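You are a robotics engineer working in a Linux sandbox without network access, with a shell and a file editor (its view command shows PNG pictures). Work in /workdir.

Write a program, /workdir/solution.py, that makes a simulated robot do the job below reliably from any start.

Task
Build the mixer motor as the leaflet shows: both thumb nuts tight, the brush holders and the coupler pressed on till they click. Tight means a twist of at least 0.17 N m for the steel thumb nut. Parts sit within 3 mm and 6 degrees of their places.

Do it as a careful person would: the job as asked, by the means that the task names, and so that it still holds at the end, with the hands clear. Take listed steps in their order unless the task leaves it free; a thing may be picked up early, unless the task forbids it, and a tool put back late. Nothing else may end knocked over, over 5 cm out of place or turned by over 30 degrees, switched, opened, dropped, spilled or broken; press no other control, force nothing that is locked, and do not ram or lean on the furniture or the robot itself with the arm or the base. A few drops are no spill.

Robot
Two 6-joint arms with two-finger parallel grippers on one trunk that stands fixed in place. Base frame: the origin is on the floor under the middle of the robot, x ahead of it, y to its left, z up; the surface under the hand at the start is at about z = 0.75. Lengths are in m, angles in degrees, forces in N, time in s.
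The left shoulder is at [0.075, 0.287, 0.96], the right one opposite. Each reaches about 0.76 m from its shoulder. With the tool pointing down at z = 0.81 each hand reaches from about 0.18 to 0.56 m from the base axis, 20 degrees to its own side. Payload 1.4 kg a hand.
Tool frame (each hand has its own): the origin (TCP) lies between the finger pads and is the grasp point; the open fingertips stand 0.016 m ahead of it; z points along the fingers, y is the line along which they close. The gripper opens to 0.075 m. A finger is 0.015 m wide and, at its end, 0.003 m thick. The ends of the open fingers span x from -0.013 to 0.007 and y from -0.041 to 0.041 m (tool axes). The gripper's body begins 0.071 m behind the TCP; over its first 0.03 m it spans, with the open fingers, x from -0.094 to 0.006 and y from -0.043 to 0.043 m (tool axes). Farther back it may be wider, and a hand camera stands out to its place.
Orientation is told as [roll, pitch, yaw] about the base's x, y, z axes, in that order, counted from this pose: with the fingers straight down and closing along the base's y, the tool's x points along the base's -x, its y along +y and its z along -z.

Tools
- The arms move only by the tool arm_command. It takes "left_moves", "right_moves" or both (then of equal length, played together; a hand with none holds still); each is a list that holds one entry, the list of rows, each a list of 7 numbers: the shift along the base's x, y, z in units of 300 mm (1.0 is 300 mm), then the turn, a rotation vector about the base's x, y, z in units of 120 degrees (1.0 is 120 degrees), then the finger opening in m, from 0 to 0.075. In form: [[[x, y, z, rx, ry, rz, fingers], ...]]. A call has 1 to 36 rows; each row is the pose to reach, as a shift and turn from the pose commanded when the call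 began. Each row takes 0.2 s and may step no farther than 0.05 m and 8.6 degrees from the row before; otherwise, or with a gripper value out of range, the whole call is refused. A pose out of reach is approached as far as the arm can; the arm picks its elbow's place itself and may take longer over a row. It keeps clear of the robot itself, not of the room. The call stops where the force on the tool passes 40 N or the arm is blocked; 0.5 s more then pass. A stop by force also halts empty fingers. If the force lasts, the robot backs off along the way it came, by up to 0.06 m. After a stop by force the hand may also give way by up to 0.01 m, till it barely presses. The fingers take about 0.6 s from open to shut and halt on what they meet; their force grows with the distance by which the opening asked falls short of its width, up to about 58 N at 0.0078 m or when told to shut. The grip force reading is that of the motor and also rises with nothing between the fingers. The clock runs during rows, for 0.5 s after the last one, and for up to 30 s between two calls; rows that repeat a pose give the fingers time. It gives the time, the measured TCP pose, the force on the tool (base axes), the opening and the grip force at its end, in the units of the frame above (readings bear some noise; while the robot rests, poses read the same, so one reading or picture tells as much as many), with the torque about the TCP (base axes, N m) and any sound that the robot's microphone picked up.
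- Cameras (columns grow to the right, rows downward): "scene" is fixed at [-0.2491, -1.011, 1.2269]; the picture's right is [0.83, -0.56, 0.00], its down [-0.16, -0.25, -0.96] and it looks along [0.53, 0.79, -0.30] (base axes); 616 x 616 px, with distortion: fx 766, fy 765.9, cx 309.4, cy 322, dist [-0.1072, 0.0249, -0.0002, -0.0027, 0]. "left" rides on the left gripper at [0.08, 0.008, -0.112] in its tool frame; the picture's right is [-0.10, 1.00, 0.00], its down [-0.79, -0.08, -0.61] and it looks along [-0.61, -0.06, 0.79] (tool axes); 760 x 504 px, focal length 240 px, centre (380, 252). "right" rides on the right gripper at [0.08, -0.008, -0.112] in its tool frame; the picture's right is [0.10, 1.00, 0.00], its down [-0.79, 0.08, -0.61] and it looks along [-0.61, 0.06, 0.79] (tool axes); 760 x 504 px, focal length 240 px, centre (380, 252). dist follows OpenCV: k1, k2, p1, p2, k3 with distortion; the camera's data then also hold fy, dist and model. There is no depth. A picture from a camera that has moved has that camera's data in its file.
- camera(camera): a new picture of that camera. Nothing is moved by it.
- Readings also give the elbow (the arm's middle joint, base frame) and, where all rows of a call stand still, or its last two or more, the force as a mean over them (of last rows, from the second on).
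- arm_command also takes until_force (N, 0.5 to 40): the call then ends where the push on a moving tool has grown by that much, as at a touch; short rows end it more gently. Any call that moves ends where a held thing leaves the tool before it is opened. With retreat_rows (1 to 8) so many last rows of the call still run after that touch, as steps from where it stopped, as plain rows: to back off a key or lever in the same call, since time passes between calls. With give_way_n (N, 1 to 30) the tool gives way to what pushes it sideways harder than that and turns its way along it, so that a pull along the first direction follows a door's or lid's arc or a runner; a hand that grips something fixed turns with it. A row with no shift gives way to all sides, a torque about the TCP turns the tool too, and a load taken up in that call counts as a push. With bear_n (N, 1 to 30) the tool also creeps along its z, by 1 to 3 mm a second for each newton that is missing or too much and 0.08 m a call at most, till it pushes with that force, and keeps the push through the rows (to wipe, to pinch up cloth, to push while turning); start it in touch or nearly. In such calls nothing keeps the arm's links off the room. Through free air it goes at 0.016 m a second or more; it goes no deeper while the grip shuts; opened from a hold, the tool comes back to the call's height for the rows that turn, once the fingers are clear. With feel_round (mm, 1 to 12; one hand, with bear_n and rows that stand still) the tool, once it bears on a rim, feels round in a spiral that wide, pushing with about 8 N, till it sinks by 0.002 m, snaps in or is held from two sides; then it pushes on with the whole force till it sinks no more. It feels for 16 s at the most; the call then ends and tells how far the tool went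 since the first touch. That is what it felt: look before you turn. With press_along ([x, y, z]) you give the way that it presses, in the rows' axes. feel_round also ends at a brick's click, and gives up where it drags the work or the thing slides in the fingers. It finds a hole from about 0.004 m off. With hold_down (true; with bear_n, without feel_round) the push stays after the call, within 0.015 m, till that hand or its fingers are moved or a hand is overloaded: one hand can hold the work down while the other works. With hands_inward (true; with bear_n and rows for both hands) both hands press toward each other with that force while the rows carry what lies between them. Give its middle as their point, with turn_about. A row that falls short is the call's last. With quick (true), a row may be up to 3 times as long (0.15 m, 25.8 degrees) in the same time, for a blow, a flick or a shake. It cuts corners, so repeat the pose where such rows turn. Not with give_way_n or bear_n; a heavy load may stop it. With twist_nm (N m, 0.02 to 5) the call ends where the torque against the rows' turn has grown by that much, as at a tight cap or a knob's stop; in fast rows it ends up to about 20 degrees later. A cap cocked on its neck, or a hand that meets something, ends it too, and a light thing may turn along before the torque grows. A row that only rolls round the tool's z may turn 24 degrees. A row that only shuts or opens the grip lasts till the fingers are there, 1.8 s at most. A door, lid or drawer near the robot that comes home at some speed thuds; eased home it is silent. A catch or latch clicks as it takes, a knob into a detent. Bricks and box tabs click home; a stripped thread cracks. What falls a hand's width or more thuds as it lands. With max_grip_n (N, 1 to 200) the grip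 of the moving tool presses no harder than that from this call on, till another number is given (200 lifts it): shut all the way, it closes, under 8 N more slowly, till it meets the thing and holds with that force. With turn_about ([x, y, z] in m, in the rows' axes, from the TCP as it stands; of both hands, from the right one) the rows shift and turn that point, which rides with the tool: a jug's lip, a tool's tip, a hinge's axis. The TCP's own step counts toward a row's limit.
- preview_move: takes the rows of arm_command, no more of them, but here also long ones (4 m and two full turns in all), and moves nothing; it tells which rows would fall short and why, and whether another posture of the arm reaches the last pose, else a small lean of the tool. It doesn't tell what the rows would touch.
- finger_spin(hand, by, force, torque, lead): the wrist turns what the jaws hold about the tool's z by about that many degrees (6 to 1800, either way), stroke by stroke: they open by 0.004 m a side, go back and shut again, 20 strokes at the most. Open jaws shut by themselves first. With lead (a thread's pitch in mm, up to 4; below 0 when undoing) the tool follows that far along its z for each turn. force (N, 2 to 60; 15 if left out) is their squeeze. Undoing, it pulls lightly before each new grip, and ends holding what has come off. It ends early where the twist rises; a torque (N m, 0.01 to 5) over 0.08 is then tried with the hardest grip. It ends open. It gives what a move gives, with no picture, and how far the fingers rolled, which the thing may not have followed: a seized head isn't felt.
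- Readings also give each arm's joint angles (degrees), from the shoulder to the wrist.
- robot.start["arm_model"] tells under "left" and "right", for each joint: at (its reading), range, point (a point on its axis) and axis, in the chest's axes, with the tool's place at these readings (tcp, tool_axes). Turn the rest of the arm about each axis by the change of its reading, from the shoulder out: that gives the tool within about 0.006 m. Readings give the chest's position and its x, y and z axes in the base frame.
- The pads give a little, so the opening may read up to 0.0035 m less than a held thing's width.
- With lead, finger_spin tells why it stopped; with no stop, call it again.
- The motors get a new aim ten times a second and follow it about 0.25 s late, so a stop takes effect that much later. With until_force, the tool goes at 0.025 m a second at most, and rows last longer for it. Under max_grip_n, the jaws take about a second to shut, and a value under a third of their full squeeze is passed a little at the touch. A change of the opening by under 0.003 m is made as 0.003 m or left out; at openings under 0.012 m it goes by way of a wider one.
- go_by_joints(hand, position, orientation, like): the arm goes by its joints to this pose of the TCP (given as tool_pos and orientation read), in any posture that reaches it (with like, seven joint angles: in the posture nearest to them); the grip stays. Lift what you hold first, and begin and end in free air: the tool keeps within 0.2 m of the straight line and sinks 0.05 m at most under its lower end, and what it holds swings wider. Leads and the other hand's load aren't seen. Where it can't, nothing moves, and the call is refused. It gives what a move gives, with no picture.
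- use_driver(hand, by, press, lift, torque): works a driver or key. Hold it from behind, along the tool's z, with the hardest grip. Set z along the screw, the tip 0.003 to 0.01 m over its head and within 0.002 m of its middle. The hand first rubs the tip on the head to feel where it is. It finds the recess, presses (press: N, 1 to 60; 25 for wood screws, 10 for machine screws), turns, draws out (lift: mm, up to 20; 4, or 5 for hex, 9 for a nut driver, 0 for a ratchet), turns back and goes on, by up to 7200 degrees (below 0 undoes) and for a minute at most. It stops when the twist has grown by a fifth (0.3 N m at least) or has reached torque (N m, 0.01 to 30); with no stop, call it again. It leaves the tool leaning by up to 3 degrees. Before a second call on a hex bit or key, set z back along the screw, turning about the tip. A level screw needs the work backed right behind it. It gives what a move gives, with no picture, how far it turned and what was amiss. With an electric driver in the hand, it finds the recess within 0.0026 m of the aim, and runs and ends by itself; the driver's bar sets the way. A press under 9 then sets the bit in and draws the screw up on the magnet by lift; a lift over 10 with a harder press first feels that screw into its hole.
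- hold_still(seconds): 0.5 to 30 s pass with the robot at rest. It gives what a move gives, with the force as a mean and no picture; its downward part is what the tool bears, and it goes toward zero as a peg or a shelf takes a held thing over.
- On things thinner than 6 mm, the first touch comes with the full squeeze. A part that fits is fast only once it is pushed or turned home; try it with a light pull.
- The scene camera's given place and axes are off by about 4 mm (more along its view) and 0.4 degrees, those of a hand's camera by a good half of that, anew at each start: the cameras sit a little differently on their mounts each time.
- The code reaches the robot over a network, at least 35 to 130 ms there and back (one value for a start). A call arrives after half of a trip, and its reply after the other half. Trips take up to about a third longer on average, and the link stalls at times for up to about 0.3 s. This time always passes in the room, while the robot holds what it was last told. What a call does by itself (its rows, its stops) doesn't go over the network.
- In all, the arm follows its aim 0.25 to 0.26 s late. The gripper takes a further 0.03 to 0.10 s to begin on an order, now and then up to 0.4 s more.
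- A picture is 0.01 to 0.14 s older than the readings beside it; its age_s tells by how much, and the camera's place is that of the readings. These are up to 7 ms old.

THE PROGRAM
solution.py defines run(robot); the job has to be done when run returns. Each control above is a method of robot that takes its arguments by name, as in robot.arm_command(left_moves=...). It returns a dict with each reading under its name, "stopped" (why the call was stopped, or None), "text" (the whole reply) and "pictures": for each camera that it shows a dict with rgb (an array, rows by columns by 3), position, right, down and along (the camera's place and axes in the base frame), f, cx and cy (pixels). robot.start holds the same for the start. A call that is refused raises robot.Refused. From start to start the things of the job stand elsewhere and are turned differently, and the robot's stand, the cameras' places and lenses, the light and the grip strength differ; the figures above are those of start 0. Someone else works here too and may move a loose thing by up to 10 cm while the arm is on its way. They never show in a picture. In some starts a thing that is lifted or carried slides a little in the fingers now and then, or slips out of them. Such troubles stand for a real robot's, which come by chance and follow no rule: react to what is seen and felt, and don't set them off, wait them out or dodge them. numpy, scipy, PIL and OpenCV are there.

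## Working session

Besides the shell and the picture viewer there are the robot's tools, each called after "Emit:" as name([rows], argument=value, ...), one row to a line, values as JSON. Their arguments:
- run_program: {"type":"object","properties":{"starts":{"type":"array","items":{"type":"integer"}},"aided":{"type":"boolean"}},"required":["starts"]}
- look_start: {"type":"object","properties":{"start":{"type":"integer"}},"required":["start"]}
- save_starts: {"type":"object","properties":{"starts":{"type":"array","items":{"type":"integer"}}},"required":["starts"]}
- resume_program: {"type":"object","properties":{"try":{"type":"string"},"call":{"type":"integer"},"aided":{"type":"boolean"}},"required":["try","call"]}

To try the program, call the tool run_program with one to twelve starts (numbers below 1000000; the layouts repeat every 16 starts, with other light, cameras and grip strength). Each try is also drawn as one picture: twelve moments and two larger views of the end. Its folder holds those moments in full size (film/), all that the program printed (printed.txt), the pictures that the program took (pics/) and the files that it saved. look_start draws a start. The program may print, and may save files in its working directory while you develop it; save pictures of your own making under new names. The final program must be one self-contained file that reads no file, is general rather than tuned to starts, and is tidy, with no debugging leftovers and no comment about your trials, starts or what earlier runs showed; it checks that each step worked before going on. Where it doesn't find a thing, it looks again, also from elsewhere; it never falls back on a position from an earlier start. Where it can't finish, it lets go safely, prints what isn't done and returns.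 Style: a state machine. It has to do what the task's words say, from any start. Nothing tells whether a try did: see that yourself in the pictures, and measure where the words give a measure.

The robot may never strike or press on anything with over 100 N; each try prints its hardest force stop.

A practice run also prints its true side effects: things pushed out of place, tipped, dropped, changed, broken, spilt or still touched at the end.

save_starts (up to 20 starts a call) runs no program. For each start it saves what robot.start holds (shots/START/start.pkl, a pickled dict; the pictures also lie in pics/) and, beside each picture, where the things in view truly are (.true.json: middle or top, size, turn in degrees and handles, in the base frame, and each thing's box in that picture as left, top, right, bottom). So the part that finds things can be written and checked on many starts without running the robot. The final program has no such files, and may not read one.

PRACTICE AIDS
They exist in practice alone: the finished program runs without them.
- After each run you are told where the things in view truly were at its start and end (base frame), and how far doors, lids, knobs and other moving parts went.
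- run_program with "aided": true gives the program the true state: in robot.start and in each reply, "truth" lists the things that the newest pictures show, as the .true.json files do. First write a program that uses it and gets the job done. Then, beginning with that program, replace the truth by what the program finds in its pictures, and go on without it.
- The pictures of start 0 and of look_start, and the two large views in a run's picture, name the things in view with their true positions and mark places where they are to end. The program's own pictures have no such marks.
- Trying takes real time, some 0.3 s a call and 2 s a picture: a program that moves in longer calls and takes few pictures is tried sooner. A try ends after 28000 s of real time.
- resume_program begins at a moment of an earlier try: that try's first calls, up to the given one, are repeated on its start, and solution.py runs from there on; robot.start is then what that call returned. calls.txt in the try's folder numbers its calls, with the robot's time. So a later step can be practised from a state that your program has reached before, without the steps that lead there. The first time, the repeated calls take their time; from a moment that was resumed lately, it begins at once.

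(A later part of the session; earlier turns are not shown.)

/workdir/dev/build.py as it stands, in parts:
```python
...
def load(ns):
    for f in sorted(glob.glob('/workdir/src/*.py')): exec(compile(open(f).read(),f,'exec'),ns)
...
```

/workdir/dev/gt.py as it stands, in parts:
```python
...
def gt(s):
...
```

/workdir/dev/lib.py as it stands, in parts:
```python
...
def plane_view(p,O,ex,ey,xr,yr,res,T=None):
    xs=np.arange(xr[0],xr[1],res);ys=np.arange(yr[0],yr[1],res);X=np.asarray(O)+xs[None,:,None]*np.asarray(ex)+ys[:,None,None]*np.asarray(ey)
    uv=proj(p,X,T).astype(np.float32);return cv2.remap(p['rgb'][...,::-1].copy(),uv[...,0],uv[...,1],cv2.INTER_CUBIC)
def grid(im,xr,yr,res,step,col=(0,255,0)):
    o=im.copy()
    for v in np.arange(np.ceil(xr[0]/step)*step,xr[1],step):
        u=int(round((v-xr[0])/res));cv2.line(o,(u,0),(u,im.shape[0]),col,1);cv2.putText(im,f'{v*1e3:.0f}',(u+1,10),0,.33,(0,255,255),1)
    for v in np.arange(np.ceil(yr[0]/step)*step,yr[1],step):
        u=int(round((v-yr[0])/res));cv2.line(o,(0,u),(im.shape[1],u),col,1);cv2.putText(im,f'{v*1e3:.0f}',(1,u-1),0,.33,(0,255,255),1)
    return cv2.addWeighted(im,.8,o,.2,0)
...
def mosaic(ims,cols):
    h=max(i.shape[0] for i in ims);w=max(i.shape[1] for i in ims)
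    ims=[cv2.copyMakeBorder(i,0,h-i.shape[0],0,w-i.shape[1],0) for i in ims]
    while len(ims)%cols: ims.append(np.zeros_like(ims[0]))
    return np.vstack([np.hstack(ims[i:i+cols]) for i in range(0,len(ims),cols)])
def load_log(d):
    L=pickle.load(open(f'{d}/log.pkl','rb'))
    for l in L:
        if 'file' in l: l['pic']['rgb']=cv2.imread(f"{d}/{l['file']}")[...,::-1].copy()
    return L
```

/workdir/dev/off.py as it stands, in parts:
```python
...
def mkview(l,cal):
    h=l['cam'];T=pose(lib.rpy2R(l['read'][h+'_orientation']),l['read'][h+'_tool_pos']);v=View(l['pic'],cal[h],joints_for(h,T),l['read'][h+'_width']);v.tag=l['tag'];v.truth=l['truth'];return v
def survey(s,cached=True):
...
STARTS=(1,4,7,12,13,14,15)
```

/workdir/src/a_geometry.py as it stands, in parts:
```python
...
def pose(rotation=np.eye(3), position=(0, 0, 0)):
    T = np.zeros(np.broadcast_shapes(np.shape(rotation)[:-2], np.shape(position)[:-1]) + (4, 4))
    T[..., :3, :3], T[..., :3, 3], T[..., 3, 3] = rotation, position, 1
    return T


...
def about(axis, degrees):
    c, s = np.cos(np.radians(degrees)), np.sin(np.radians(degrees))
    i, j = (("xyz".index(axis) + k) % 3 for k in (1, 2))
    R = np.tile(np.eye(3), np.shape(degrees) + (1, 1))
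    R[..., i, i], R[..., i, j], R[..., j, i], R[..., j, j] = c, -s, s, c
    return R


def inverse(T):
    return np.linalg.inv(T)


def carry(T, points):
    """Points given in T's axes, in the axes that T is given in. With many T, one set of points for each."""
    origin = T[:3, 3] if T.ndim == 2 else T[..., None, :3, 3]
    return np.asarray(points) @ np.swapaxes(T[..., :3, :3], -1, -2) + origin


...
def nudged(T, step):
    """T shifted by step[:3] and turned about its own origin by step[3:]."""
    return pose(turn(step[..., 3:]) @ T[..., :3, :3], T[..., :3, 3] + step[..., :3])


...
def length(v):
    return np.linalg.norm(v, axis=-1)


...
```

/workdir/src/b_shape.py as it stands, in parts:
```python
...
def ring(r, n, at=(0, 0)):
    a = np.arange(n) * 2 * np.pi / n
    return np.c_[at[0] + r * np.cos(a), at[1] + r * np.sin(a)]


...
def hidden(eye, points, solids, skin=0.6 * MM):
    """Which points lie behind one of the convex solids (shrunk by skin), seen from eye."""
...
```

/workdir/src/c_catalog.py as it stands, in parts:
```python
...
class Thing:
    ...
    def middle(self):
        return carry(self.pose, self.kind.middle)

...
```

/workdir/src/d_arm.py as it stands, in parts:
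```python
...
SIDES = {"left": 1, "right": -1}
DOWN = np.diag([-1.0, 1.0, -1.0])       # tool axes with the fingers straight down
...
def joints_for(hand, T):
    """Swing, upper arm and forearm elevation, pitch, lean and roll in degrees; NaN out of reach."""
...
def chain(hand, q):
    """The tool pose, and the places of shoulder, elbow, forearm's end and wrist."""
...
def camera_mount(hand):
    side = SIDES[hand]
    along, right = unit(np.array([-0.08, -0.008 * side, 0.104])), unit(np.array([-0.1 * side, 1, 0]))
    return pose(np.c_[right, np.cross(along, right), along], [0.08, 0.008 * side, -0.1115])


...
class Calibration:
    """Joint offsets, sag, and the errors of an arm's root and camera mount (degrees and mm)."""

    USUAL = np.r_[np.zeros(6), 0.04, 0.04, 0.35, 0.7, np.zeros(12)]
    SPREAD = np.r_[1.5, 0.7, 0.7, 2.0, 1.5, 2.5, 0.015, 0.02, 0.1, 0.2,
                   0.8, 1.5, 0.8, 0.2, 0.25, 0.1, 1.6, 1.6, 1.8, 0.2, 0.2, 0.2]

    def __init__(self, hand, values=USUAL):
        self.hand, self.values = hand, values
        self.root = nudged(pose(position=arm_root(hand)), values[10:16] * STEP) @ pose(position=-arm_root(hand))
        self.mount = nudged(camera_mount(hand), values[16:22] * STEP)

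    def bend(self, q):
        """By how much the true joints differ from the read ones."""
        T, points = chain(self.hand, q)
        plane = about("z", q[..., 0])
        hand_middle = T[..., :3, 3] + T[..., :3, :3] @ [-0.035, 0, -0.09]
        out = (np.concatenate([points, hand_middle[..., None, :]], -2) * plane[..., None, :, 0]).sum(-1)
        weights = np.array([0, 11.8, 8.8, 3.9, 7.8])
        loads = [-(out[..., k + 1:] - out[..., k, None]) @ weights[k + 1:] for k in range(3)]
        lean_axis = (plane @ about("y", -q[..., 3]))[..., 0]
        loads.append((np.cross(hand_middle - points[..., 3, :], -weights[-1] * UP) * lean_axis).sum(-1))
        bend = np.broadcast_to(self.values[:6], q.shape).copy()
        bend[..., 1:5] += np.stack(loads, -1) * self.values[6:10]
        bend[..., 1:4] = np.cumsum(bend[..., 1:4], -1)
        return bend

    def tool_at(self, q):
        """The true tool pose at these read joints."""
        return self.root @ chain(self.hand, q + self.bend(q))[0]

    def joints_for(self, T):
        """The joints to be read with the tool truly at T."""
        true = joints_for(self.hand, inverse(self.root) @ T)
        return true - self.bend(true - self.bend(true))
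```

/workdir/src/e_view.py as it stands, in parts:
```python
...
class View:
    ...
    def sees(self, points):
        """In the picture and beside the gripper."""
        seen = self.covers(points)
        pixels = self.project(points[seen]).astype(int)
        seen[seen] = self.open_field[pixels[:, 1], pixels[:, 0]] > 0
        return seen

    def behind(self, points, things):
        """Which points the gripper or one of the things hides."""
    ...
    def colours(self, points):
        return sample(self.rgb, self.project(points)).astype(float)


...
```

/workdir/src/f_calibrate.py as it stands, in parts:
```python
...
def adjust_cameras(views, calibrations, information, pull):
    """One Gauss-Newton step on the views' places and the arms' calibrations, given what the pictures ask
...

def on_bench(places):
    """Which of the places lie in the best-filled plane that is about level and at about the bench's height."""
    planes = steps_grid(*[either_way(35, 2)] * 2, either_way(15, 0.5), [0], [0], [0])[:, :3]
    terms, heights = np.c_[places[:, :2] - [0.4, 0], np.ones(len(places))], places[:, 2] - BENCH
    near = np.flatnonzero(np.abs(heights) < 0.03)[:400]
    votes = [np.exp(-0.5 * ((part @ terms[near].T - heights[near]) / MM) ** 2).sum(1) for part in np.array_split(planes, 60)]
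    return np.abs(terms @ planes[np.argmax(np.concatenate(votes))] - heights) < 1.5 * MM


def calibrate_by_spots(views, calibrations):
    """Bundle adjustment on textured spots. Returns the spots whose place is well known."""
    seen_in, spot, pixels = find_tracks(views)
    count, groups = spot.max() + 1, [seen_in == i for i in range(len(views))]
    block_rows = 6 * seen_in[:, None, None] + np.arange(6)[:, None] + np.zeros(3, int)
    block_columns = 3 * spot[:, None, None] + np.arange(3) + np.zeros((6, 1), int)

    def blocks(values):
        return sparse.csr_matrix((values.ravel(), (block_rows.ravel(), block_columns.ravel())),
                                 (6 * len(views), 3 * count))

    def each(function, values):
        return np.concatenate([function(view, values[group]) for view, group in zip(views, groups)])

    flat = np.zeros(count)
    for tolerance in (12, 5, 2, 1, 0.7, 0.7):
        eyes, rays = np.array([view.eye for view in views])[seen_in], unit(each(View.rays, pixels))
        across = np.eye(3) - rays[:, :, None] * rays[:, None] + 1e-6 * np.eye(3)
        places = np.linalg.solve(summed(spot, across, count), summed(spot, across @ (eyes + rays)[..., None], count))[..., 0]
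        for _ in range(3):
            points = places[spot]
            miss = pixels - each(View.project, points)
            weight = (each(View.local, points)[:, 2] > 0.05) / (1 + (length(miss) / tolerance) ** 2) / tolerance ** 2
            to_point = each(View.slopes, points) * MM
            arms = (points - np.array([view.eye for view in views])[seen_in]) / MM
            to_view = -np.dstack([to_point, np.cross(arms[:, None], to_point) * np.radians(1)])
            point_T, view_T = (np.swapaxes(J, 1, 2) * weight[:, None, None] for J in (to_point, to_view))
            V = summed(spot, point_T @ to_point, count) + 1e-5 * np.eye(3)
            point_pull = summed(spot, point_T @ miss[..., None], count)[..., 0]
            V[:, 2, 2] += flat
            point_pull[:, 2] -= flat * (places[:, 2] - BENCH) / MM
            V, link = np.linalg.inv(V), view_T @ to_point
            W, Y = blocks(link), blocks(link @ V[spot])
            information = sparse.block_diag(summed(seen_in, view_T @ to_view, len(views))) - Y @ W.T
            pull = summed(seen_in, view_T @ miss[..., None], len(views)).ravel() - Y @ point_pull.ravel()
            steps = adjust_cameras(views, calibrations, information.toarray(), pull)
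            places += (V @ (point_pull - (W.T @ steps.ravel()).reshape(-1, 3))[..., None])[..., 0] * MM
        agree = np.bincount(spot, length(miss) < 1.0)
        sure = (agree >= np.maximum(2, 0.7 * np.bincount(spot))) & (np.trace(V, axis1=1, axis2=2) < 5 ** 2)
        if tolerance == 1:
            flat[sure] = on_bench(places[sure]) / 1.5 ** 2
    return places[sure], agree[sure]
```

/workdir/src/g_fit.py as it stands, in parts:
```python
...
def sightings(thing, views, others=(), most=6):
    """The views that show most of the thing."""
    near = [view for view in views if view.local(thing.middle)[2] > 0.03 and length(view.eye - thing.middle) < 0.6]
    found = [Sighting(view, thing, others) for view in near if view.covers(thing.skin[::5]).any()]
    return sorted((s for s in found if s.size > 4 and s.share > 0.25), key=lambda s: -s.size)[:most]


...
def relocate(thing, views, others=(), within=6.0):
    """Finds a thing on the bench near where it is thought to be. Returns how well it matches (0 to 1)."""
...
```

```bash
cd /workdir/dev; cat > t1.py <<'EOF'
from off import *
Calibration.SPREAD=np.r_[1.5, 1, 1, 2.5, 1.5, 2.5, 0.03, 0.03, 0.2, 0.2, 15,15,15, 1.5, 1.5, 1.5, 1.6, 1.6, 1.8, 0.2, 0.2, 0.2]
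A=[];E=[]
for s in STARTS:
    dn=f'/workdir/runs/008_start{s}';L=lib.load_log(dn);cal={h:Calibration(h) for h in SIDES};G=pickle.load(open(dn+'/gt.pkl','rb'))
    V=[mkview(l,cal) for l in L if l['cam']!='scene']
    for v,c in zip(V,G['cams']): v.camera=c
    V=[v for v,c in zip(V,G['cnt']) if c>60]
    for i in range(3): adjust_cameras(V,cal,np.eye(6*len(V))*1e4,np.zeros(6*len(V)))
    e=np.array([gap(cal[v.hand].tool_at(v.joints)@v.mount,v.camera)/STEP for v in V]);sv=np.array([v.tag=='survey' for v in V])
    print(s,len(V),'survey',e[sv].mean(0),e[sv].std(0),'test',e[~sv].mean(0),e[~sv].std(0))
    A+=[c.values for c in cal.values()]
    for h in SIDES:
        P=np.array([(x,y*SIDES[h],z) for x,y,z in[(.3,.3,.8),(.5,.3,.8),(.4,.1,.8),(.3,.1,.8),(.4,.2,.93),(.3,.1,1.0)]]);q=joints_for(h,pose(DOWN,P))
        E.append(((cal[h].tool_at(q)[:,:3,3]-P)*1e3).ravel())
A=np.array(A);print(A);print(A.mean(0));print(A.std(0));E=np.array(E);print(E.round(1));print(E.mean(0));print(E.std(0))
EOF
python3 t1.py
```

```text
1 28 survey [ 0.17 -0.08 -0.   -0.01 -0.    0.  ] [0.58 0.74 0.6  0.05 0.07 0.09] test [-0.52  0.24  0.01 -0.01  0.01  0.01] [1.33 0.33 0.25 0.05 0.08 0.11]
4 33 survey [ 0.1   0.04  0.    0.   -0.    0.  ] [0.39 0.65 0.24 0.06 0.06 0.11] test [-0.19 -0.07 -0.   -0.01 -0.01 -0.  ] [0.57 0.63 0.33 0.06 0.07 0.11]
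7 24 survey [ 0.01 -0.02  0.02 -0.    0.01 -0.01] [0.33 0.45 0.35 0.07 0.06 0.11] test [-0.04  0.08 -0.11 -0.05  0.   -0.02] [0.43 0.57 0.11 0.02 0.05 0.14]
12 28 survey [ 0.06 -0.04  0.04 -0.    0.    0.02] [0.42 0.63 0.25 0.06 0.05 0.12] test [-0.18  0.12 -0.11  0.01 -0.04  0.01] [0.47 0.56 0.42 0.04 0.09 0.09]
13 19 survey [-0.01  0.05 -0.01 -0.01 -0.    0.01] [0.45 0.4  0.29 0.04 0.07 0.09] test [ 0.08 -0.26  0.06  0.02  0.03 -0.08] [0.18 0.19 0.15 0.03 0.05 0.12]
14 33 survey [ 0.07  0.05 -0.06  0.   -0.    0.01] [0.32 0.43 0.27 0.04 0.05 0.11] test [-0.12 -0.09  0.11 -0.01  0.01 -0.02] [0.47 0.56 0.23 0.04 0.05 0.11]
15 28 survey [-0.01  0.01 -0.04  0.01  0.   -0.01] [0.26 0.41 0.34 0.06 0.06 0.11] test [ 0.02 -0.02  0.09 -0.03  0.02 -0.01] [0.36 0.57 0.22 0.02 0.04 0.12]
[[ -0.09   0.14   0.25  -1.09  -0.14  -2.76   0.03   0.04   0.36   0.9    3.5   -0.1   -3.99   0.    -0.66  -0.09   0.87   0.32  -1.99   0.01  -0.15   0.01]
 [  0.01  -0.34   0.89  -4.87   0.08   3.51   0.04   0.01   0.81   0.71  15.92   2.32  -8.28  -0.42  -0.95   0.01  -3.14   0.71   3.54  -0.37   0.    -0.04]
 [ -0.06   0.14  -0.14   1.39   0.44   0.3    0.05   0.02   0.42   0.89  -4.63  -0.03  -0.52  -0.14  -0.55  -0.06   1.24  -1.29  -2.37   0.03   0.08   0.04]
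 [ -0.2   -0.18  -0.57  -1.76   1.09   4.87   0.05   0.06   0.44   0.77  11.29   3.56  -1.82  -0.13  -1.02  -0.2   -1.55  -0.95  -0.24  -0.12   0.11   0.  ]
 [ -0.03  -0.38  -0.14  -3.41   0.08   0.9    0.03   0.05   0.61   0.93  14.75  -0.17  -3.02   0.35  -1.23  -0.03  -1.51  -0.07  -1.51   0.07  -0.22  -0.01]
 [ -0.08  -0.13  -0.21  -1.32   0.31   1.1    0.01   0.03   0.73   0.81   6.76   1.74  -2.9   -0.17  -0.91  -0.08  -2.6   -0.44   2.58  -0.11  -0.     0.01]
 [  0.21  -0.84   0.49  -2.    -2.03  -0.56   0.02   0.05   0.41   0.9    7.37   2.81  -2.36  -0.13  -0.82   0.21  -0.96  -1.2    1.55   0.1    0.01   0.04]
 [  0.18  -0.01   0.1   -1.16  -0.33  -2.17   0.04   0.03   0.52   0.84   5.11  -2.13  -1.81  -0.08  -0.71   0.18  -0.13   0.33  -1.89   0.31  -0.18   0.  ]
 [  0.26  -0.4   -0.8    0.11  -2.16   0.77   0.04   0.03   0.57   1.     3.85   3.75   0.58   0.    -1.22   0.26  -1.4   -0.23   1.3    0.09   0.08  -0.  ]
 [ -0.3    0.33  -1.12  -1.68   2.14  -2.76   0.05   0.05   0.41   0.76  14.19  -3.8    5.11  -0.31  -0.04  -0.3    1.49  -0.5   -2.47   0.05  -0.13   0.03]
 [  0.04   0.23  -0.33  -1.19  -0.32  -3.96   0.04   0.05   0.38   0.72   7.18  -1.89  -1.31  -0.2   -0.49   0.04   1.95  -2.09  -2.5    0.11   0.19   0.1 ]
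 [  0.44   0.02  -0.72   3.95  -2.54  -1.57   0.04   0.03   0.36   0.89 -12.65   1.26   3.73   0.01  -0.82   0.44   0.57  -1.34  -0.39   0.04   0.15   0.05]
 [  0.01   0.23  -0.46  -0.34  -0.06  -1.64   0.05   0.05   0.48   0.86   3.53  -1.66  -1.51   0.05  -0.95   0.01   1.02   1.91  -3.68   0.09  -0.26  -0.05]
 [  0.01  -0.67  -0.54  -0.48  -0.69   2.75   0.     0.04   0.75   0.78   5.37   3.46   0.4   -0.04  -1.22   0.01   1.97   0.99  -2.34   0.04  -0.16  -0.06]]
[ 0.03 -0.13 -0.24 -0.99 -0.3  -0.09  0.04  0.04  0.52  0.84  5.82  0.65 -1.26 -0.09 -0.83  0.03 -0.16 -0.27 -0.75  0.02 -0.03  0.01]
[0.19 0.34 0.52 1.98 1.22 2.5  0.01 0.01 0.15 0.08 7.33 2.33 3.12 0.17 0.32 0.19 1.63 1.03 2.11 0.15 0.14 0.04]
[[  1.4   0.9  -0.5   0.4   0.3   0.1   0.4   2.9  -0.6   1.1   3.6  -1.   -0.8   1.8  -0.1  -1.2   3.5  -1. ]
 [  2.8  -1.2  -0.3   0.5  -1.2  -0.    3.2  -9.3  -2.4   5.1 -10.7  -3.    0.2  -4.5  -0.4   1.5  -9.4  -2.2]
 [  0.8   0.1  -0.4   0.3  -0.4  -1.3   0.1  -1.8  -0.9   0.2  -2.2  -0.6   0.2  -1.   -0.7  -0.5  -2.5  -0.8]
 [  0.1   1.    0.1   0.4  -0.4  -0.9   1.6  -6.7  -1.5   2.2  -7.9  -1.3   0.7  -2.5  -1.    2.1  -5.   -2.1]
 [  0.3   0.1   2.1   0.1  -0.1   2.6   2.    8.5   0.    3.4  10.6  -0.7  -0.2   3.3   1.3   1.6   7.6  -1.1]
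 [  1.2   0.7   0.4   1.4   0.2   2.    2.3  -3.5   0.2   2.7  -4.2  -0.7   0.5  -1.    0.6   0.9  -2.7  -1.1]
 [  1.   -1.3  -0.3  -0.3   0.2  -1.8  -0.1   4.6  -1.1   0.4   5.1  -0.6  -0.3   1.9  -0.5  -0.4   4.1  -0.4]
 [  1.5  -0.2   0.9   0.7   1.    0.6   0.8  -2.5  -0.3   1.7  -3.5  -0.4   0.1  -0.7   0.5   0.2  -2.5  -0.5]
 [ -0.6  -1.    0.9   0.3   0.9   0.1  -0.4   4.3  -0.   -0.9   4.8   0.2  -0.2   1.3   0.2  -0.7   1.8  -0.7]
 [ -1.9   1.3   3.8  -0.7  -0.8   0.2  -0.4  -7.8   0.6  -0.4  -9.3   2.3   0.9  -2.7   1.    3.   -5.8   1. ]
 [ -0.   -0.    0.4   0.    0.2  -0.2   0.7   4.3   0.4   1.2   5.3   0.5   0.    2.5   0.1   0.9   5.   -0.1]
 [ -0.3  -1.    1.8   0.5   2.1   1.4  -0.8   6.    0.3  -0.9   6.    0.3   0.2   3.8   0.7  -0.9   8.   -0.5]
 [  0.   -0.3   0.8   0.1  -0.3   0.7   0.6   2.7  -0.1   1.1   3.4  -0.3  -0.4   0.8   0.3  -0.2   1.8  -0.9]
 [  0.3  -0.7   1.5   1.2  -0.6   2.4   2.6  -4.3   0.7   3.1  -5.3  -0.1   1.3  -1.9   1.1   2.5  -2.6  -0.8]]
[ 0.47 -0.12  0.81  0.35  0.07  0.41  0.9  -0.17 -0.34  1.42 -0.31 -0.4   0.15  0.08  0.22  0.62  0.09 -0.8 ]
[1.08 0.83 1.15 0.53 0.8  1.26 1.19 5.43 0.86 1.68 6.41 1.1  0.53 2.4  0.67 1.3  5.04 0.77]
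```

```bash
cd /workdir/dev; cat >> t1.py <<'EOF'
print('ref search')
for z in (.76,.8,.85,.9,.96,1.02):
  for x in (.25,.3,.35,.4,.45,.5):
    for y in (.26,.3,.34):
      E=[]
      for i,v in enumerate(A):
        h=list(SIDES)[i%2];P=np.array([x,y*SIDES[h],z]);E.append((Calibration(h,v).tool_at(joints_for(h,pose(DOWN,P)))[:3,3]-P)*1e3)
      E=np.array(E)
      if y==.3: print(x,y,z,E.mean(0),E.std(0))
print(np.corrcoef(A.T)[14].round(1));print(np.corrcoef(A.T)[13].round(1))
EOF
python3 t1.py | sed -n '/ref search/,$p'
```

```text
ref search
0.25 0.3 0.76 [ 0.97 -0.23  0.89] [1.38 1.1  1.52]
0.3 0.3 0.76 [ 0.76 -0.18  1.01] [1.32 0.84 1.37]
0.35 0.3 0.76 [ 0.57 -0.13  1.03] [1.22 0.63 1.23]
0.4 0.3 0.76 [ 0.43 -0.09  0.94] [1.09 0.54 1.15]
0.45 0.3 0.76 [ 0.34 -0.04  0.76] [0.93 0.64 1.17]
0.5 0.3 0.76 [0.37 0.01 0.48] [0.75 0.85 1.29]
0.25 0.3 0.8 [ 0.61 -0.17  0.63] [1.14 1.11 1.25]
0.3 0.3 0.8 [ 0.47 -0.12  0.81] [1.08 0.83 1.15]
0.35 0.3 0.8 [ 0.35 -0.07  0.87] [0.98 0.6  1.07]
0.4 0.3 0.8 [ 0.27 -0.03  0.82] [0.85 0.49 1.04]
0.45 0.3 0.8 [0.25 0.02 0.66] [0.68 0.58 1.1 ]
0.5 0.3 0.8 [0.35 0.07 0.41] [0.53 0.8  1.26]
0.25 0.3 0.85 [ 0.3  -0.09  0.33] [0.76 1.13 1.04]
0.3 0.3 0.85 [ 0.2  -0.05  0.57] [0.74 0.85 0.96]
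0.35 0.3 0.85 [0.15 0.   0.68] [0.66 0.61 0.92]
0.4 0.3 0.85 [0.14 0.05 0.67] [0.54 0.47 0.95]
0.45 0.3 0.85 [0.2  0.1  0.56] [0.39 0.54 1.05]
0.5 0.3 0.85 [0.39 0.15 0.36] [0.45 0.76 1.25]
0.25 0.3 0.9 [ 0.09 -0.02  0.12] [0.44 1.17 0.95]
0.3 0.3 0.9 [0.02 0.03 0.39] [0.45 0.89 0.88]
0.35 0.3 0.9 [0.02 0.08 0.53] [0.41 0.64 0.85]
0.4 0.3 0.9 [0.07 0.13 0.56] [0.35 0.5  0.9 ]
0.45 0.3 0.9 [0.21 0.18 0.49] [0.4  0.54 1.03]
0.5 0.3 0.9 [0.53 0.22 0.35] [0.77 0.74 1.25]
0.25 0.3 0.96 [-0.08  0.07  0.  ] [0.56 1.24 0.93]
0.3 0.3 0.96 [-0.1   0.12  0.27] [0.55 0.97 0.85]
0.35 0.3 0.96 [-0.05  0.17  0.44] [0.58 0.73 0.82]
0.4 0.3 0.96 [0.08 0.22 0.51] [0.67 0.58 0.88]
0.45 0.3 0.96 [0.33 0.27 0.49] [0.89 0.6  1.03]
0.5 0.3 0.96 [nan nan nan] [nan nan nan]
0.25 0.3 1.02 [-0.2   0.16  0.02] [1.05 1.34 0.93]
0.3 0.3 1.02 [-0.16  0.21  0.29] [1.03 1.07 0.84]
0.35 0.3 1.02 [-0.04  0.26  0.47] [1.09 0.84 0.83]
0.4 0.3 1.02 [0.19 0.31 0.57] [1.24 0.7  0.9 ]
0.45 0.3 1.02 [0.69 0.36 0.69] [1.68 0.69 1.12]
0.5 0.3 1.02 [nan nan nan] [nan nan nan]
[-0.3  0.7 -0.1  0.1  0.5 -0.6  0.5  0.1 -0.6 -0.3 -0.  -0.7  0.4 -0.5  1.  -0.3  0.5 -0.4 -0.3  0.2  0.1  0.6]
[ 0.3 -0.2 -0.2  0.2 -0.3 -0.1 -0.2  0.3 -0.1  0.7 -0.2  0.   0.1  1.  -0.5  0.3  0.1  0.2 -0.4  0.5 -0.4 -0.2]
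```

```bash
cd /workdir; python3 - <<'EOF'
s=open('src/d_arm.py').read()
old=s[s.index('    USUAL = np.r_'):s.index('    def bend(self, q):')]
new='''    USUAL = np.r_[np.zeros(6), 0.04, 0.04, 0.45, 0.82, 0, 0, 0.5, 0, -0.8, 0, np.zeros(6)]
    SPREAD = np.r_[0.3, 0.6, 0.7, 2.3, 1.5, 2.8, 0.015, 0.02, 0.15, 0.1,
                   0.5, 0.5, 0.9, 0.2, 0.35, 0.3, 1.7, 1.5, 2.0, 0.2, 0.2, 0.2]

    def __init__(self, hand, values=USUAL):
        self.hand, self.values = hand, values
        anchor = pose(DOWN, [0.39, 0.3 * SIDES[hand], 0.88])        # mid-reach, where the read position is right
        q = joints_for(hand, anchor)
        self.root = (nudged(pose(position=anchor[:3, 3]), values[10:16] * STEP)
                     @ pose(position=-chain(hand, q + self.bend(q))[0][:3, 3]))
        self.mount = nudged(camera_mount(hand), values[16:22] * STEP)

'''
open('src/d_arm.py','w').write(s.replace(old,new))
EOF
cd dev; cat > t2.py <<'EOF'
from off import *
for s in map(int,sys.argv[1:]):
    t0=time.time();L,V,cal,spots,TT=survey(s,False);G=pickle.load(open(f'/workdir/runs/008_start{s}/gt.pkl','rb'));t0=time.time()-t0
    A=[mkview(l,cal) for l in L if l['cam']!='scene'];A[:24]=V;k=G['cnt']>60
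    e=np.array([gap(c,v.camera)/STEP for v,c in zip(A,G['cams'])]);sv=np.arange(len(A))<24
    print(s,round(t0,1),len(spots[0]),'survey',e[k&sv].mean(0),e[k&sv].std(0),'\n     test',e[k&~sv].mean(0),e[k&~sv].std(0))
    R=[]
    for t in TT:
        if t.kind is BOARD: continue
        u=Thing(t.kind,t.pose.copy());m=relocate(u,V,[o for o in TT if o is not t],8);R.append([*(u.middle-t.middle)*1e3,m])
    R=np.array(R);print('     parts',R.mean(0),R.std(0),R[:,3].min().round(2))
EOF
(python3 t2.py 1 4 7 12 > /tmp/a.txt 2>&1 &) ; python3 t2.py 13 14 15; sleep 12; cat /tmp/a.txt
```

```text
13 4.3 626 survey [-0.21 -0.38 -4.82  0.08  0.1  -0.03] [0.63 0.96 0.65 0.05 0.1  0.04] 
     test [ 0.02  0.58 -5.03  0.02  0.05  0.08] [0.08 0.66 0.18 0.03 0.01 0.12]
     parts [-1.35 -1.04 -0.26  0.26] [1.01 2.79 0.25 0.07] 0.12
14 4.2 678 survey [ 0.61 -1.19 -0.3   0.32  0.18 -0.02] [0.42 0.28 1.32 0.04 0.04 0.06] 
     test [ 0.57 -0.57 -0.78  0.35  0.16  0.03] [0.66 0.62 1.29 0.06 0.07 0.11]
     parts [-0.23  0.24 -0.28  0.54] [0.66 0.34 0.42 0.12] 0.38
15 4.4 612 survey [ 1.96  0.89 -3.34 -0.21  0.69 -0.  ] [0.48 0.81 1.23 0.04 0.09 0.05] 
     test [ 0.65  1.21 -4.41 -0.15  0.67  0.04] [0.55 1.02 1.28 0.03 0.06 0.14]
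     parts [-2.92 -1.26 -0.34  0.26] [1.91 2.56 0.32 0.1 ] 0.1
1 4.1 504 survey [ 2.47 -1.66 -6.02  0.55  0.89  0.07] [0.79 0.98 2.31 0.04 0.12 0.11] 
     test [ 1.08 -1.64 -9.15  0.54  0.82  0.05] [1.86 1.49 2.77 0.05 0.16 0.16]
     parts [-3.9   0.48 -0.17  0.18] [2.44 2.56 0.18 0.05] 0.12
4 4.4 538 survey [-0.64 -0.89  0.41  0.14  0.04  0.03] [0.65 0.9  0.6  0.07 0.1  0.05] 
     test [-0.54 -0.5   0.63  0.13  0.01  0.04] [0.76 0.99 0.52 0.07 0.1  0.12]
     parts [-0.57 -0.42 -0.14  0.6 ] [0.34 0.51 0.33 0.13] 0.37
7 4.1 722 survey [ 2.59 -0.44 -2.    0.29  0.87  0.01] [0.5  0.73 1.57 0.08 0.07 0.07] 
     test [ 1.11  0.44 -1.33  0.34  0.92  0.04] [0.47 1.1  1.16 0.05 0.04 0.14]
     parts [-1.75  0.26 -0.42  0.39] [1.07 1.45 0.39 0.16] 0.16
12 4.6 548 survey [ 1.96 -0.79 -4.71  0.41  0.91 -0.07] [0.72 1.56 1.65 0.11 0.08 0.1 ] 
     test [ 0.22 -1.55 -7.82  0.36  0.96 -0.08] [1.69 1.3  1.68 0.11 0.14 0.1 ]
     parts [-2.5   0.12 -0.21  0.2 ] [2.34 2.27 0.17 0.07] 0.07
```

```bash
cd /workdir; python3 - <<'EOF'
s=open('src/f_calibrate.py').read()
s=s.replace(s[s.index('def on_bench'):s.index('def calibrate_by_spots')],'')
s=s.replace("    flat = np.zeros(count)\n","").replace("""            V[:, 2, 2] += flat
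            point_pull[:, 2] -= flat * (places[:, 2] - BENCH) / MM
""","")
s=s.replace("""        agree = np.bincount(spot, length(miss) < 1.0)
        sure = (agree >= np.maximum(2, 0.7 * np.bincount(spot))) & (np.trace(V, axis1=1, axis2=2) < 5 ** 2)
        if tolerance == 1:
            flat[sure] = on_bench(places[sure]) / 1.5 ** 2
""","""    agree = np.bincount(spot, length(miss) < 1.0)
    sure = (agree >= np.maximum(2, 0.7 * np.bincount(spot))) & (np.trace(V, axis1=1, axis2=2) < 5 ** 2)
""")
open('src/f_calibrate.py','w').write(s)
EOF
cd dev; (python3 t2.py 1 4 7 12 > /tmp/a.txt 2>&1 &) ; python3 t2.py 13 14 15; sleep 12; cat /tmp/a.txt
```

```text
13 4.0 624 survey [-0.7  -0.5  -0.39  0.09 -0.12 -0.06] [0.51 0.45 0.83 0.06 0.1  0.04] 
     test [ 0.13  0.18 -0.28  0.02 -0.14  0.03] [0.38 0.46 0.13 0.02 0.01 0.12]
     parts [-0.26 -0.25 -0.2   0.61] [0.36 0.36 0.3  0.11] 0.45
14 4.0 676 survey [-0.32 -0.55 -0.73  0.06 -0.2  -0.04] [0.42 0.24 0.48 0.03 0.04 0.05] 
     test [ 0.17 -0.33 -0.8   0.09 -0.22  0.  ] [0.62 0.67 0.5  0.06 0.06 0.11]
     parts [ 0.76 -0.38 -0.17  0.6 ] [0.62 0.28 0.31 0.13] 0.39
15 4.1 611 survey [ 0.83  0.64 -0.04 -0.09  0.26 -0.03] [0.43 0.45 0.64 0.05 0.07 0.03] 
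     test [ 0.71  0.73 -0.41 -0.06  0.26 -0.01] [0.52 0.64 0.34 0.04 0.05 0.12]
     parts [-0.47  0.02 -0.26  0.57] [0.27 0.33 0.32 0.1 ] 0.4
1 3.9 514 survey [ 0.28 -0.95  0.13  0.23  0.03  0.04] [0.49 0.42 0.88 0.05 0.12 0.05] 
     test [ 1.08 -0.8  -0.24  0.25  0.01  0.02] [1.93 0.5  0.6  0.03 0.14 0.11]
     parts [ 0.12  0.28 -0.07  0.6 ] [0.51 0.26 0.39 0.12] 0.42
4 4.2 539 survey [-1.04 -0.9   0.56  0.14 -0.11  0.03] [0.64 0.88 0.64 0.07 0.1  0.05] 
     test [-0.65 -0.51  1.05  0.14 -0.13  0.05] [0.76 0.98 0.69 0.07 0.1  0.12]
     parts [-0.16 -0.39  0.06  0.61] [0.37 0.54 0.33 0.13] 0.37
7 3.7 724 survey [ 0.93  0.54 -1.03 -0.15  0.2   0.  ] [0.34 0.68 1.01 0.08 0.07 0.06] 
     test [ 0.3   0.69 -1.05 -0.12  0.25  0.02] [0.43 1.2  0.67 0.05 0.05 0.14]
     parts [ 0.02 -0.34 -0.32  0.6 ] [0.22 0.38 0.34 0.11] 0.44
12 4.0 562 survey [-0.41 -0.06  0.57  0.14 -0.07 -0.15] [0.41 0.93 0.49 0.07 0.09 0.06] 
     test [-0.12 -0.55  0.81  0.12  0.03 -0.12] [0.99 0.63 0.55 0.1  0.14 0.12]
     parts [-0.12  0.03 -0.03  0.56] [0.57 0.6  0.28 0.12] 0.33
```

```bash
cd /workdir/dev
cat > t3.py <<'EOF'
from off import *
R={}
for s in STARTS:
    L,V,cal,spots,TT=survey(s)
    for t in TT:
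        if not t.kind.shape.marks: continue
        u=Thing(t.kind,t.pose.copy());others=[o for o in TT if o is not t];relocate(u,V,others,4)
        for name,P in t.kind.shape.marks.items():
            C=[];B=[]
            for sg in sightings(u,V,others):
                v=sg.view;X=carry(u.pose,P);k=v.sees(X)&~hidden(carry(inverse(u.pose),v.eye),P,t.kind.shape.solids,1*MM)&~v.behind(X,others)
                if k.sum()==0: continue
                ringp=np.c_[ring(t.kind.radius+.02,24,u.middle[:2]),np.full(24,BENCH)];ringp=ringp[v.sees(ringp)]
                C.append(np.median(v.colours(X[k]),0));B.append(np.median(v.colours(ringp),0))
            C,B=np.array(C),np.array(B);l=np.median(np.log((C+5)/(B+5)),0)
            R.setdefault(t.kind.name,[]).append([*np.median(C,0),*np.median(B,0),l.mean(),l[0]-l[1],l[1]-l[2]])
for k,v in R.items(): v=np.array(v);print(k,'\n  ',v.min(0),'\n  ',v.mean(0),'\n  ',v.max(0))
L,V,cal,spots,TT=survey(7);cv2.imwrite('/tmp/v.png',lib.mosaic([cv2.resize(V[i].rgb[...,::-1],None,fx=.8,fy=.8,interpolation=cv2.INTER_AREA) for i in(1,5,7,13,17,22)],2))
EOF
python3 t3.py
```

```text
bearing 
   [162.75  71.75  54.25 137.5   93.5   60.5   -0.23   0.12  -0.36] 
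   [179.11  93.39  78.14 160.84 125.71  90.29  -0.1    0.38  -0.17] 
   [195.25 105.    95.75 176.25 152.75 125.75   0.1    0.52  -0.01]
brass pillar 
   [ 81.    54.25  19.   111.75  91.5   62.    -0.66   0.14   0.31] 
   [102.11  72.61  34.39 142.39 121.32  94.23  -0.59   0.17   0.44] 
   [119.    86.    45.75 177.25 146.25 109.5   -0.49   0.2    0.58]
blue pillar 
   [ 50.5   51.    64.5  121.   100.25  76.5   -0.76  -0.25  -0.62] 
   [ 56.34  59.46  79.48 145.45 125.75 100.5   -0.6   -0.18  -0.5 ] 
   [ 66.    69.25  91.25 175.75 159.75 136.5   -0.38  -0.12  -0.33]
armature 
   [132.    67.25  36.25 114.25  93.75  74.5   -0.29   0.35   0.19] 
   [167.93  95.36  54.96 134.93 116.11  93.25  -0.15   0.41   0.3 ] 
   [191.25 109.25  65.   148.25 129.5  108.5   -0.07   0.46   0.43]
brush holder 
   [ 51.25  41.75  35.25 121.   100.25  75.    -0.78  -0.25  -0.38] 
   [ 75.86  69.71  64.93 143.68 124.18  98.23  -0.54  -0.06  -0.16] 
   [ 99.    87.5   78.75 170.5  143.   112.75  -0.34   0.01  -0.07]
thumb nut 
   [103.    93.75  82.75 113.75  95.75  75.75   0.03  -0.3   -0.35] 
   [193.84 189.66 179.21 144.71 125.5  100.25   0.39  -0.11  -0.16] 
   [241.   239.   233.25 165.   142.75 114.75   0.64  -0.05  -0.08]
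coupler 
   [ 40.25  28.75  18.   140.5   95.    62.    -1.2   -0.09  -0.06] 
   [ 55.5   41.21  28.46 158.82 120.43  85.18  -0.99  -0.01  -0.01] 
   [ 76.5   53.25  42.   177.   155.75 127.25  -0.77   0.05   0.07]
```

View /tmp/v.png

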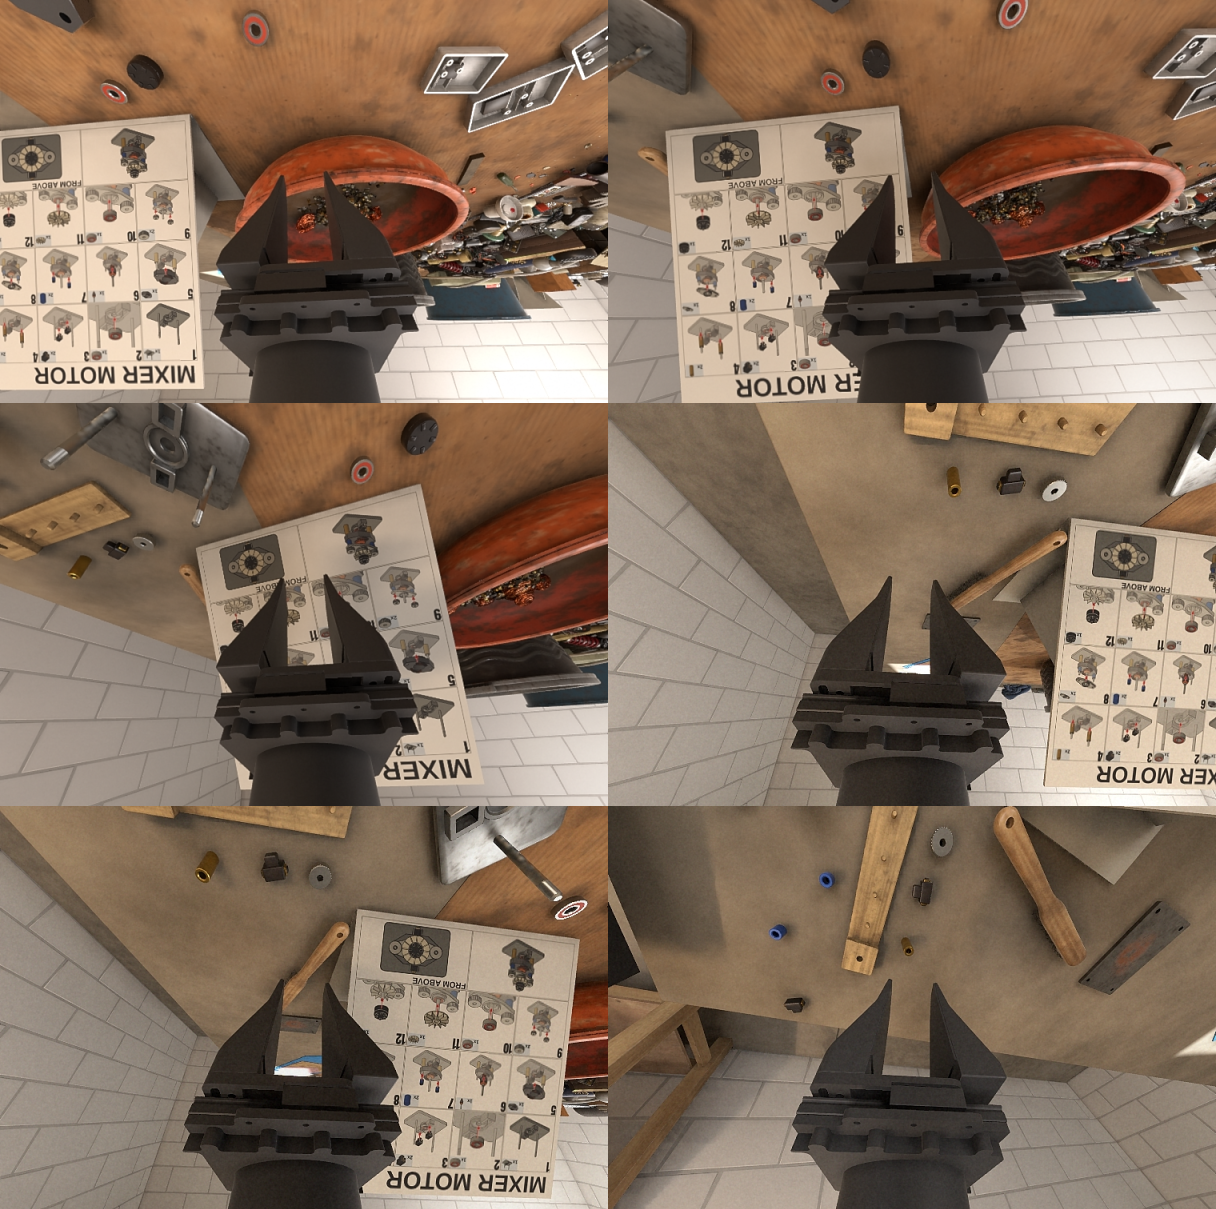

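```bash
cd /workdir/dev; cat > t4.py <<'EOF'
from off import *
ims=[]
for s in (4,7,14):
    L,V,cal,spots,TT=survey(s);G=pickle.load(open(f'/workdir/runs/008_start{s}/gt.pkl','rb'));A=[mkview(l,cal) for l in L if l['cam']!='scene']
    for v,c in zip(A,G['cams']): v.camera=c
    A=[v for v,c in zip(A,G['cnt']) if c>40]
    b=[t for l in L for t in l['truth'] or [] if t['name']=='peg board']
    if not b: print(s,'no board');continue
    b=b[0];print(b,[t.pose[:3,3] for t in TT if t.kind in(BRASS,ARMATURE)]);c=np.array(b['centre']);R=about('z',b['yaw'])
    P=c+np.array([[x,0,0] for x in np.linspace(-.1,.1,9)])@R.T
    A=sorted([v for v in A if v.sees(P).mean()>.7],key=lambda v:length(v.eye-c))[:5]
    for z in (8,22):
        S=[lib.plane_view(dict(rgb=v.rgb,f=v.focal,cx=380,cy=252),[c[0],c[1],.75+z*MM],R[:,0],R[:,1],(-.115,.115),(-.035,.035),2e-4,v.camera) for v in A]
        ims.append(lib.grid(np.mean(S,0).astype(np.uint8),(-.115,.115),(-.035,.035),2e-4,.01))
cv2.imwrite('/tmp/v.png',lib.mosaic(ims[:4],1))
EOF
python3 t4.py
```

```text
4 no board
{'name': 'peg board', 'centre': [0.395, -0.275, 0.761], 'size': [0.2, 0.044, 0.022], 'yaw': -90.0, 'tilt': 0, 'foot_top_z': [0.75, 0.772]} [array([0.31, 0.07, 0.75]), array([ 0.45, -0.32,  0.75]), array([ 0.31, -0.2 ,  0.75])]
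{'name': 'peg board', 'centre': [0.545, -0.125, 0.761], 'size': [0.2, 0.044, 0.022], 'yaw': -90.0, 'tilt': 0, 'foot_top_z': [0.75, 0.772]} [array([0.34, 0.04, 0.75]), array([ 0.51, -0.31,  0.75]), array([ 0.35, -0.15,  0.75])]
```

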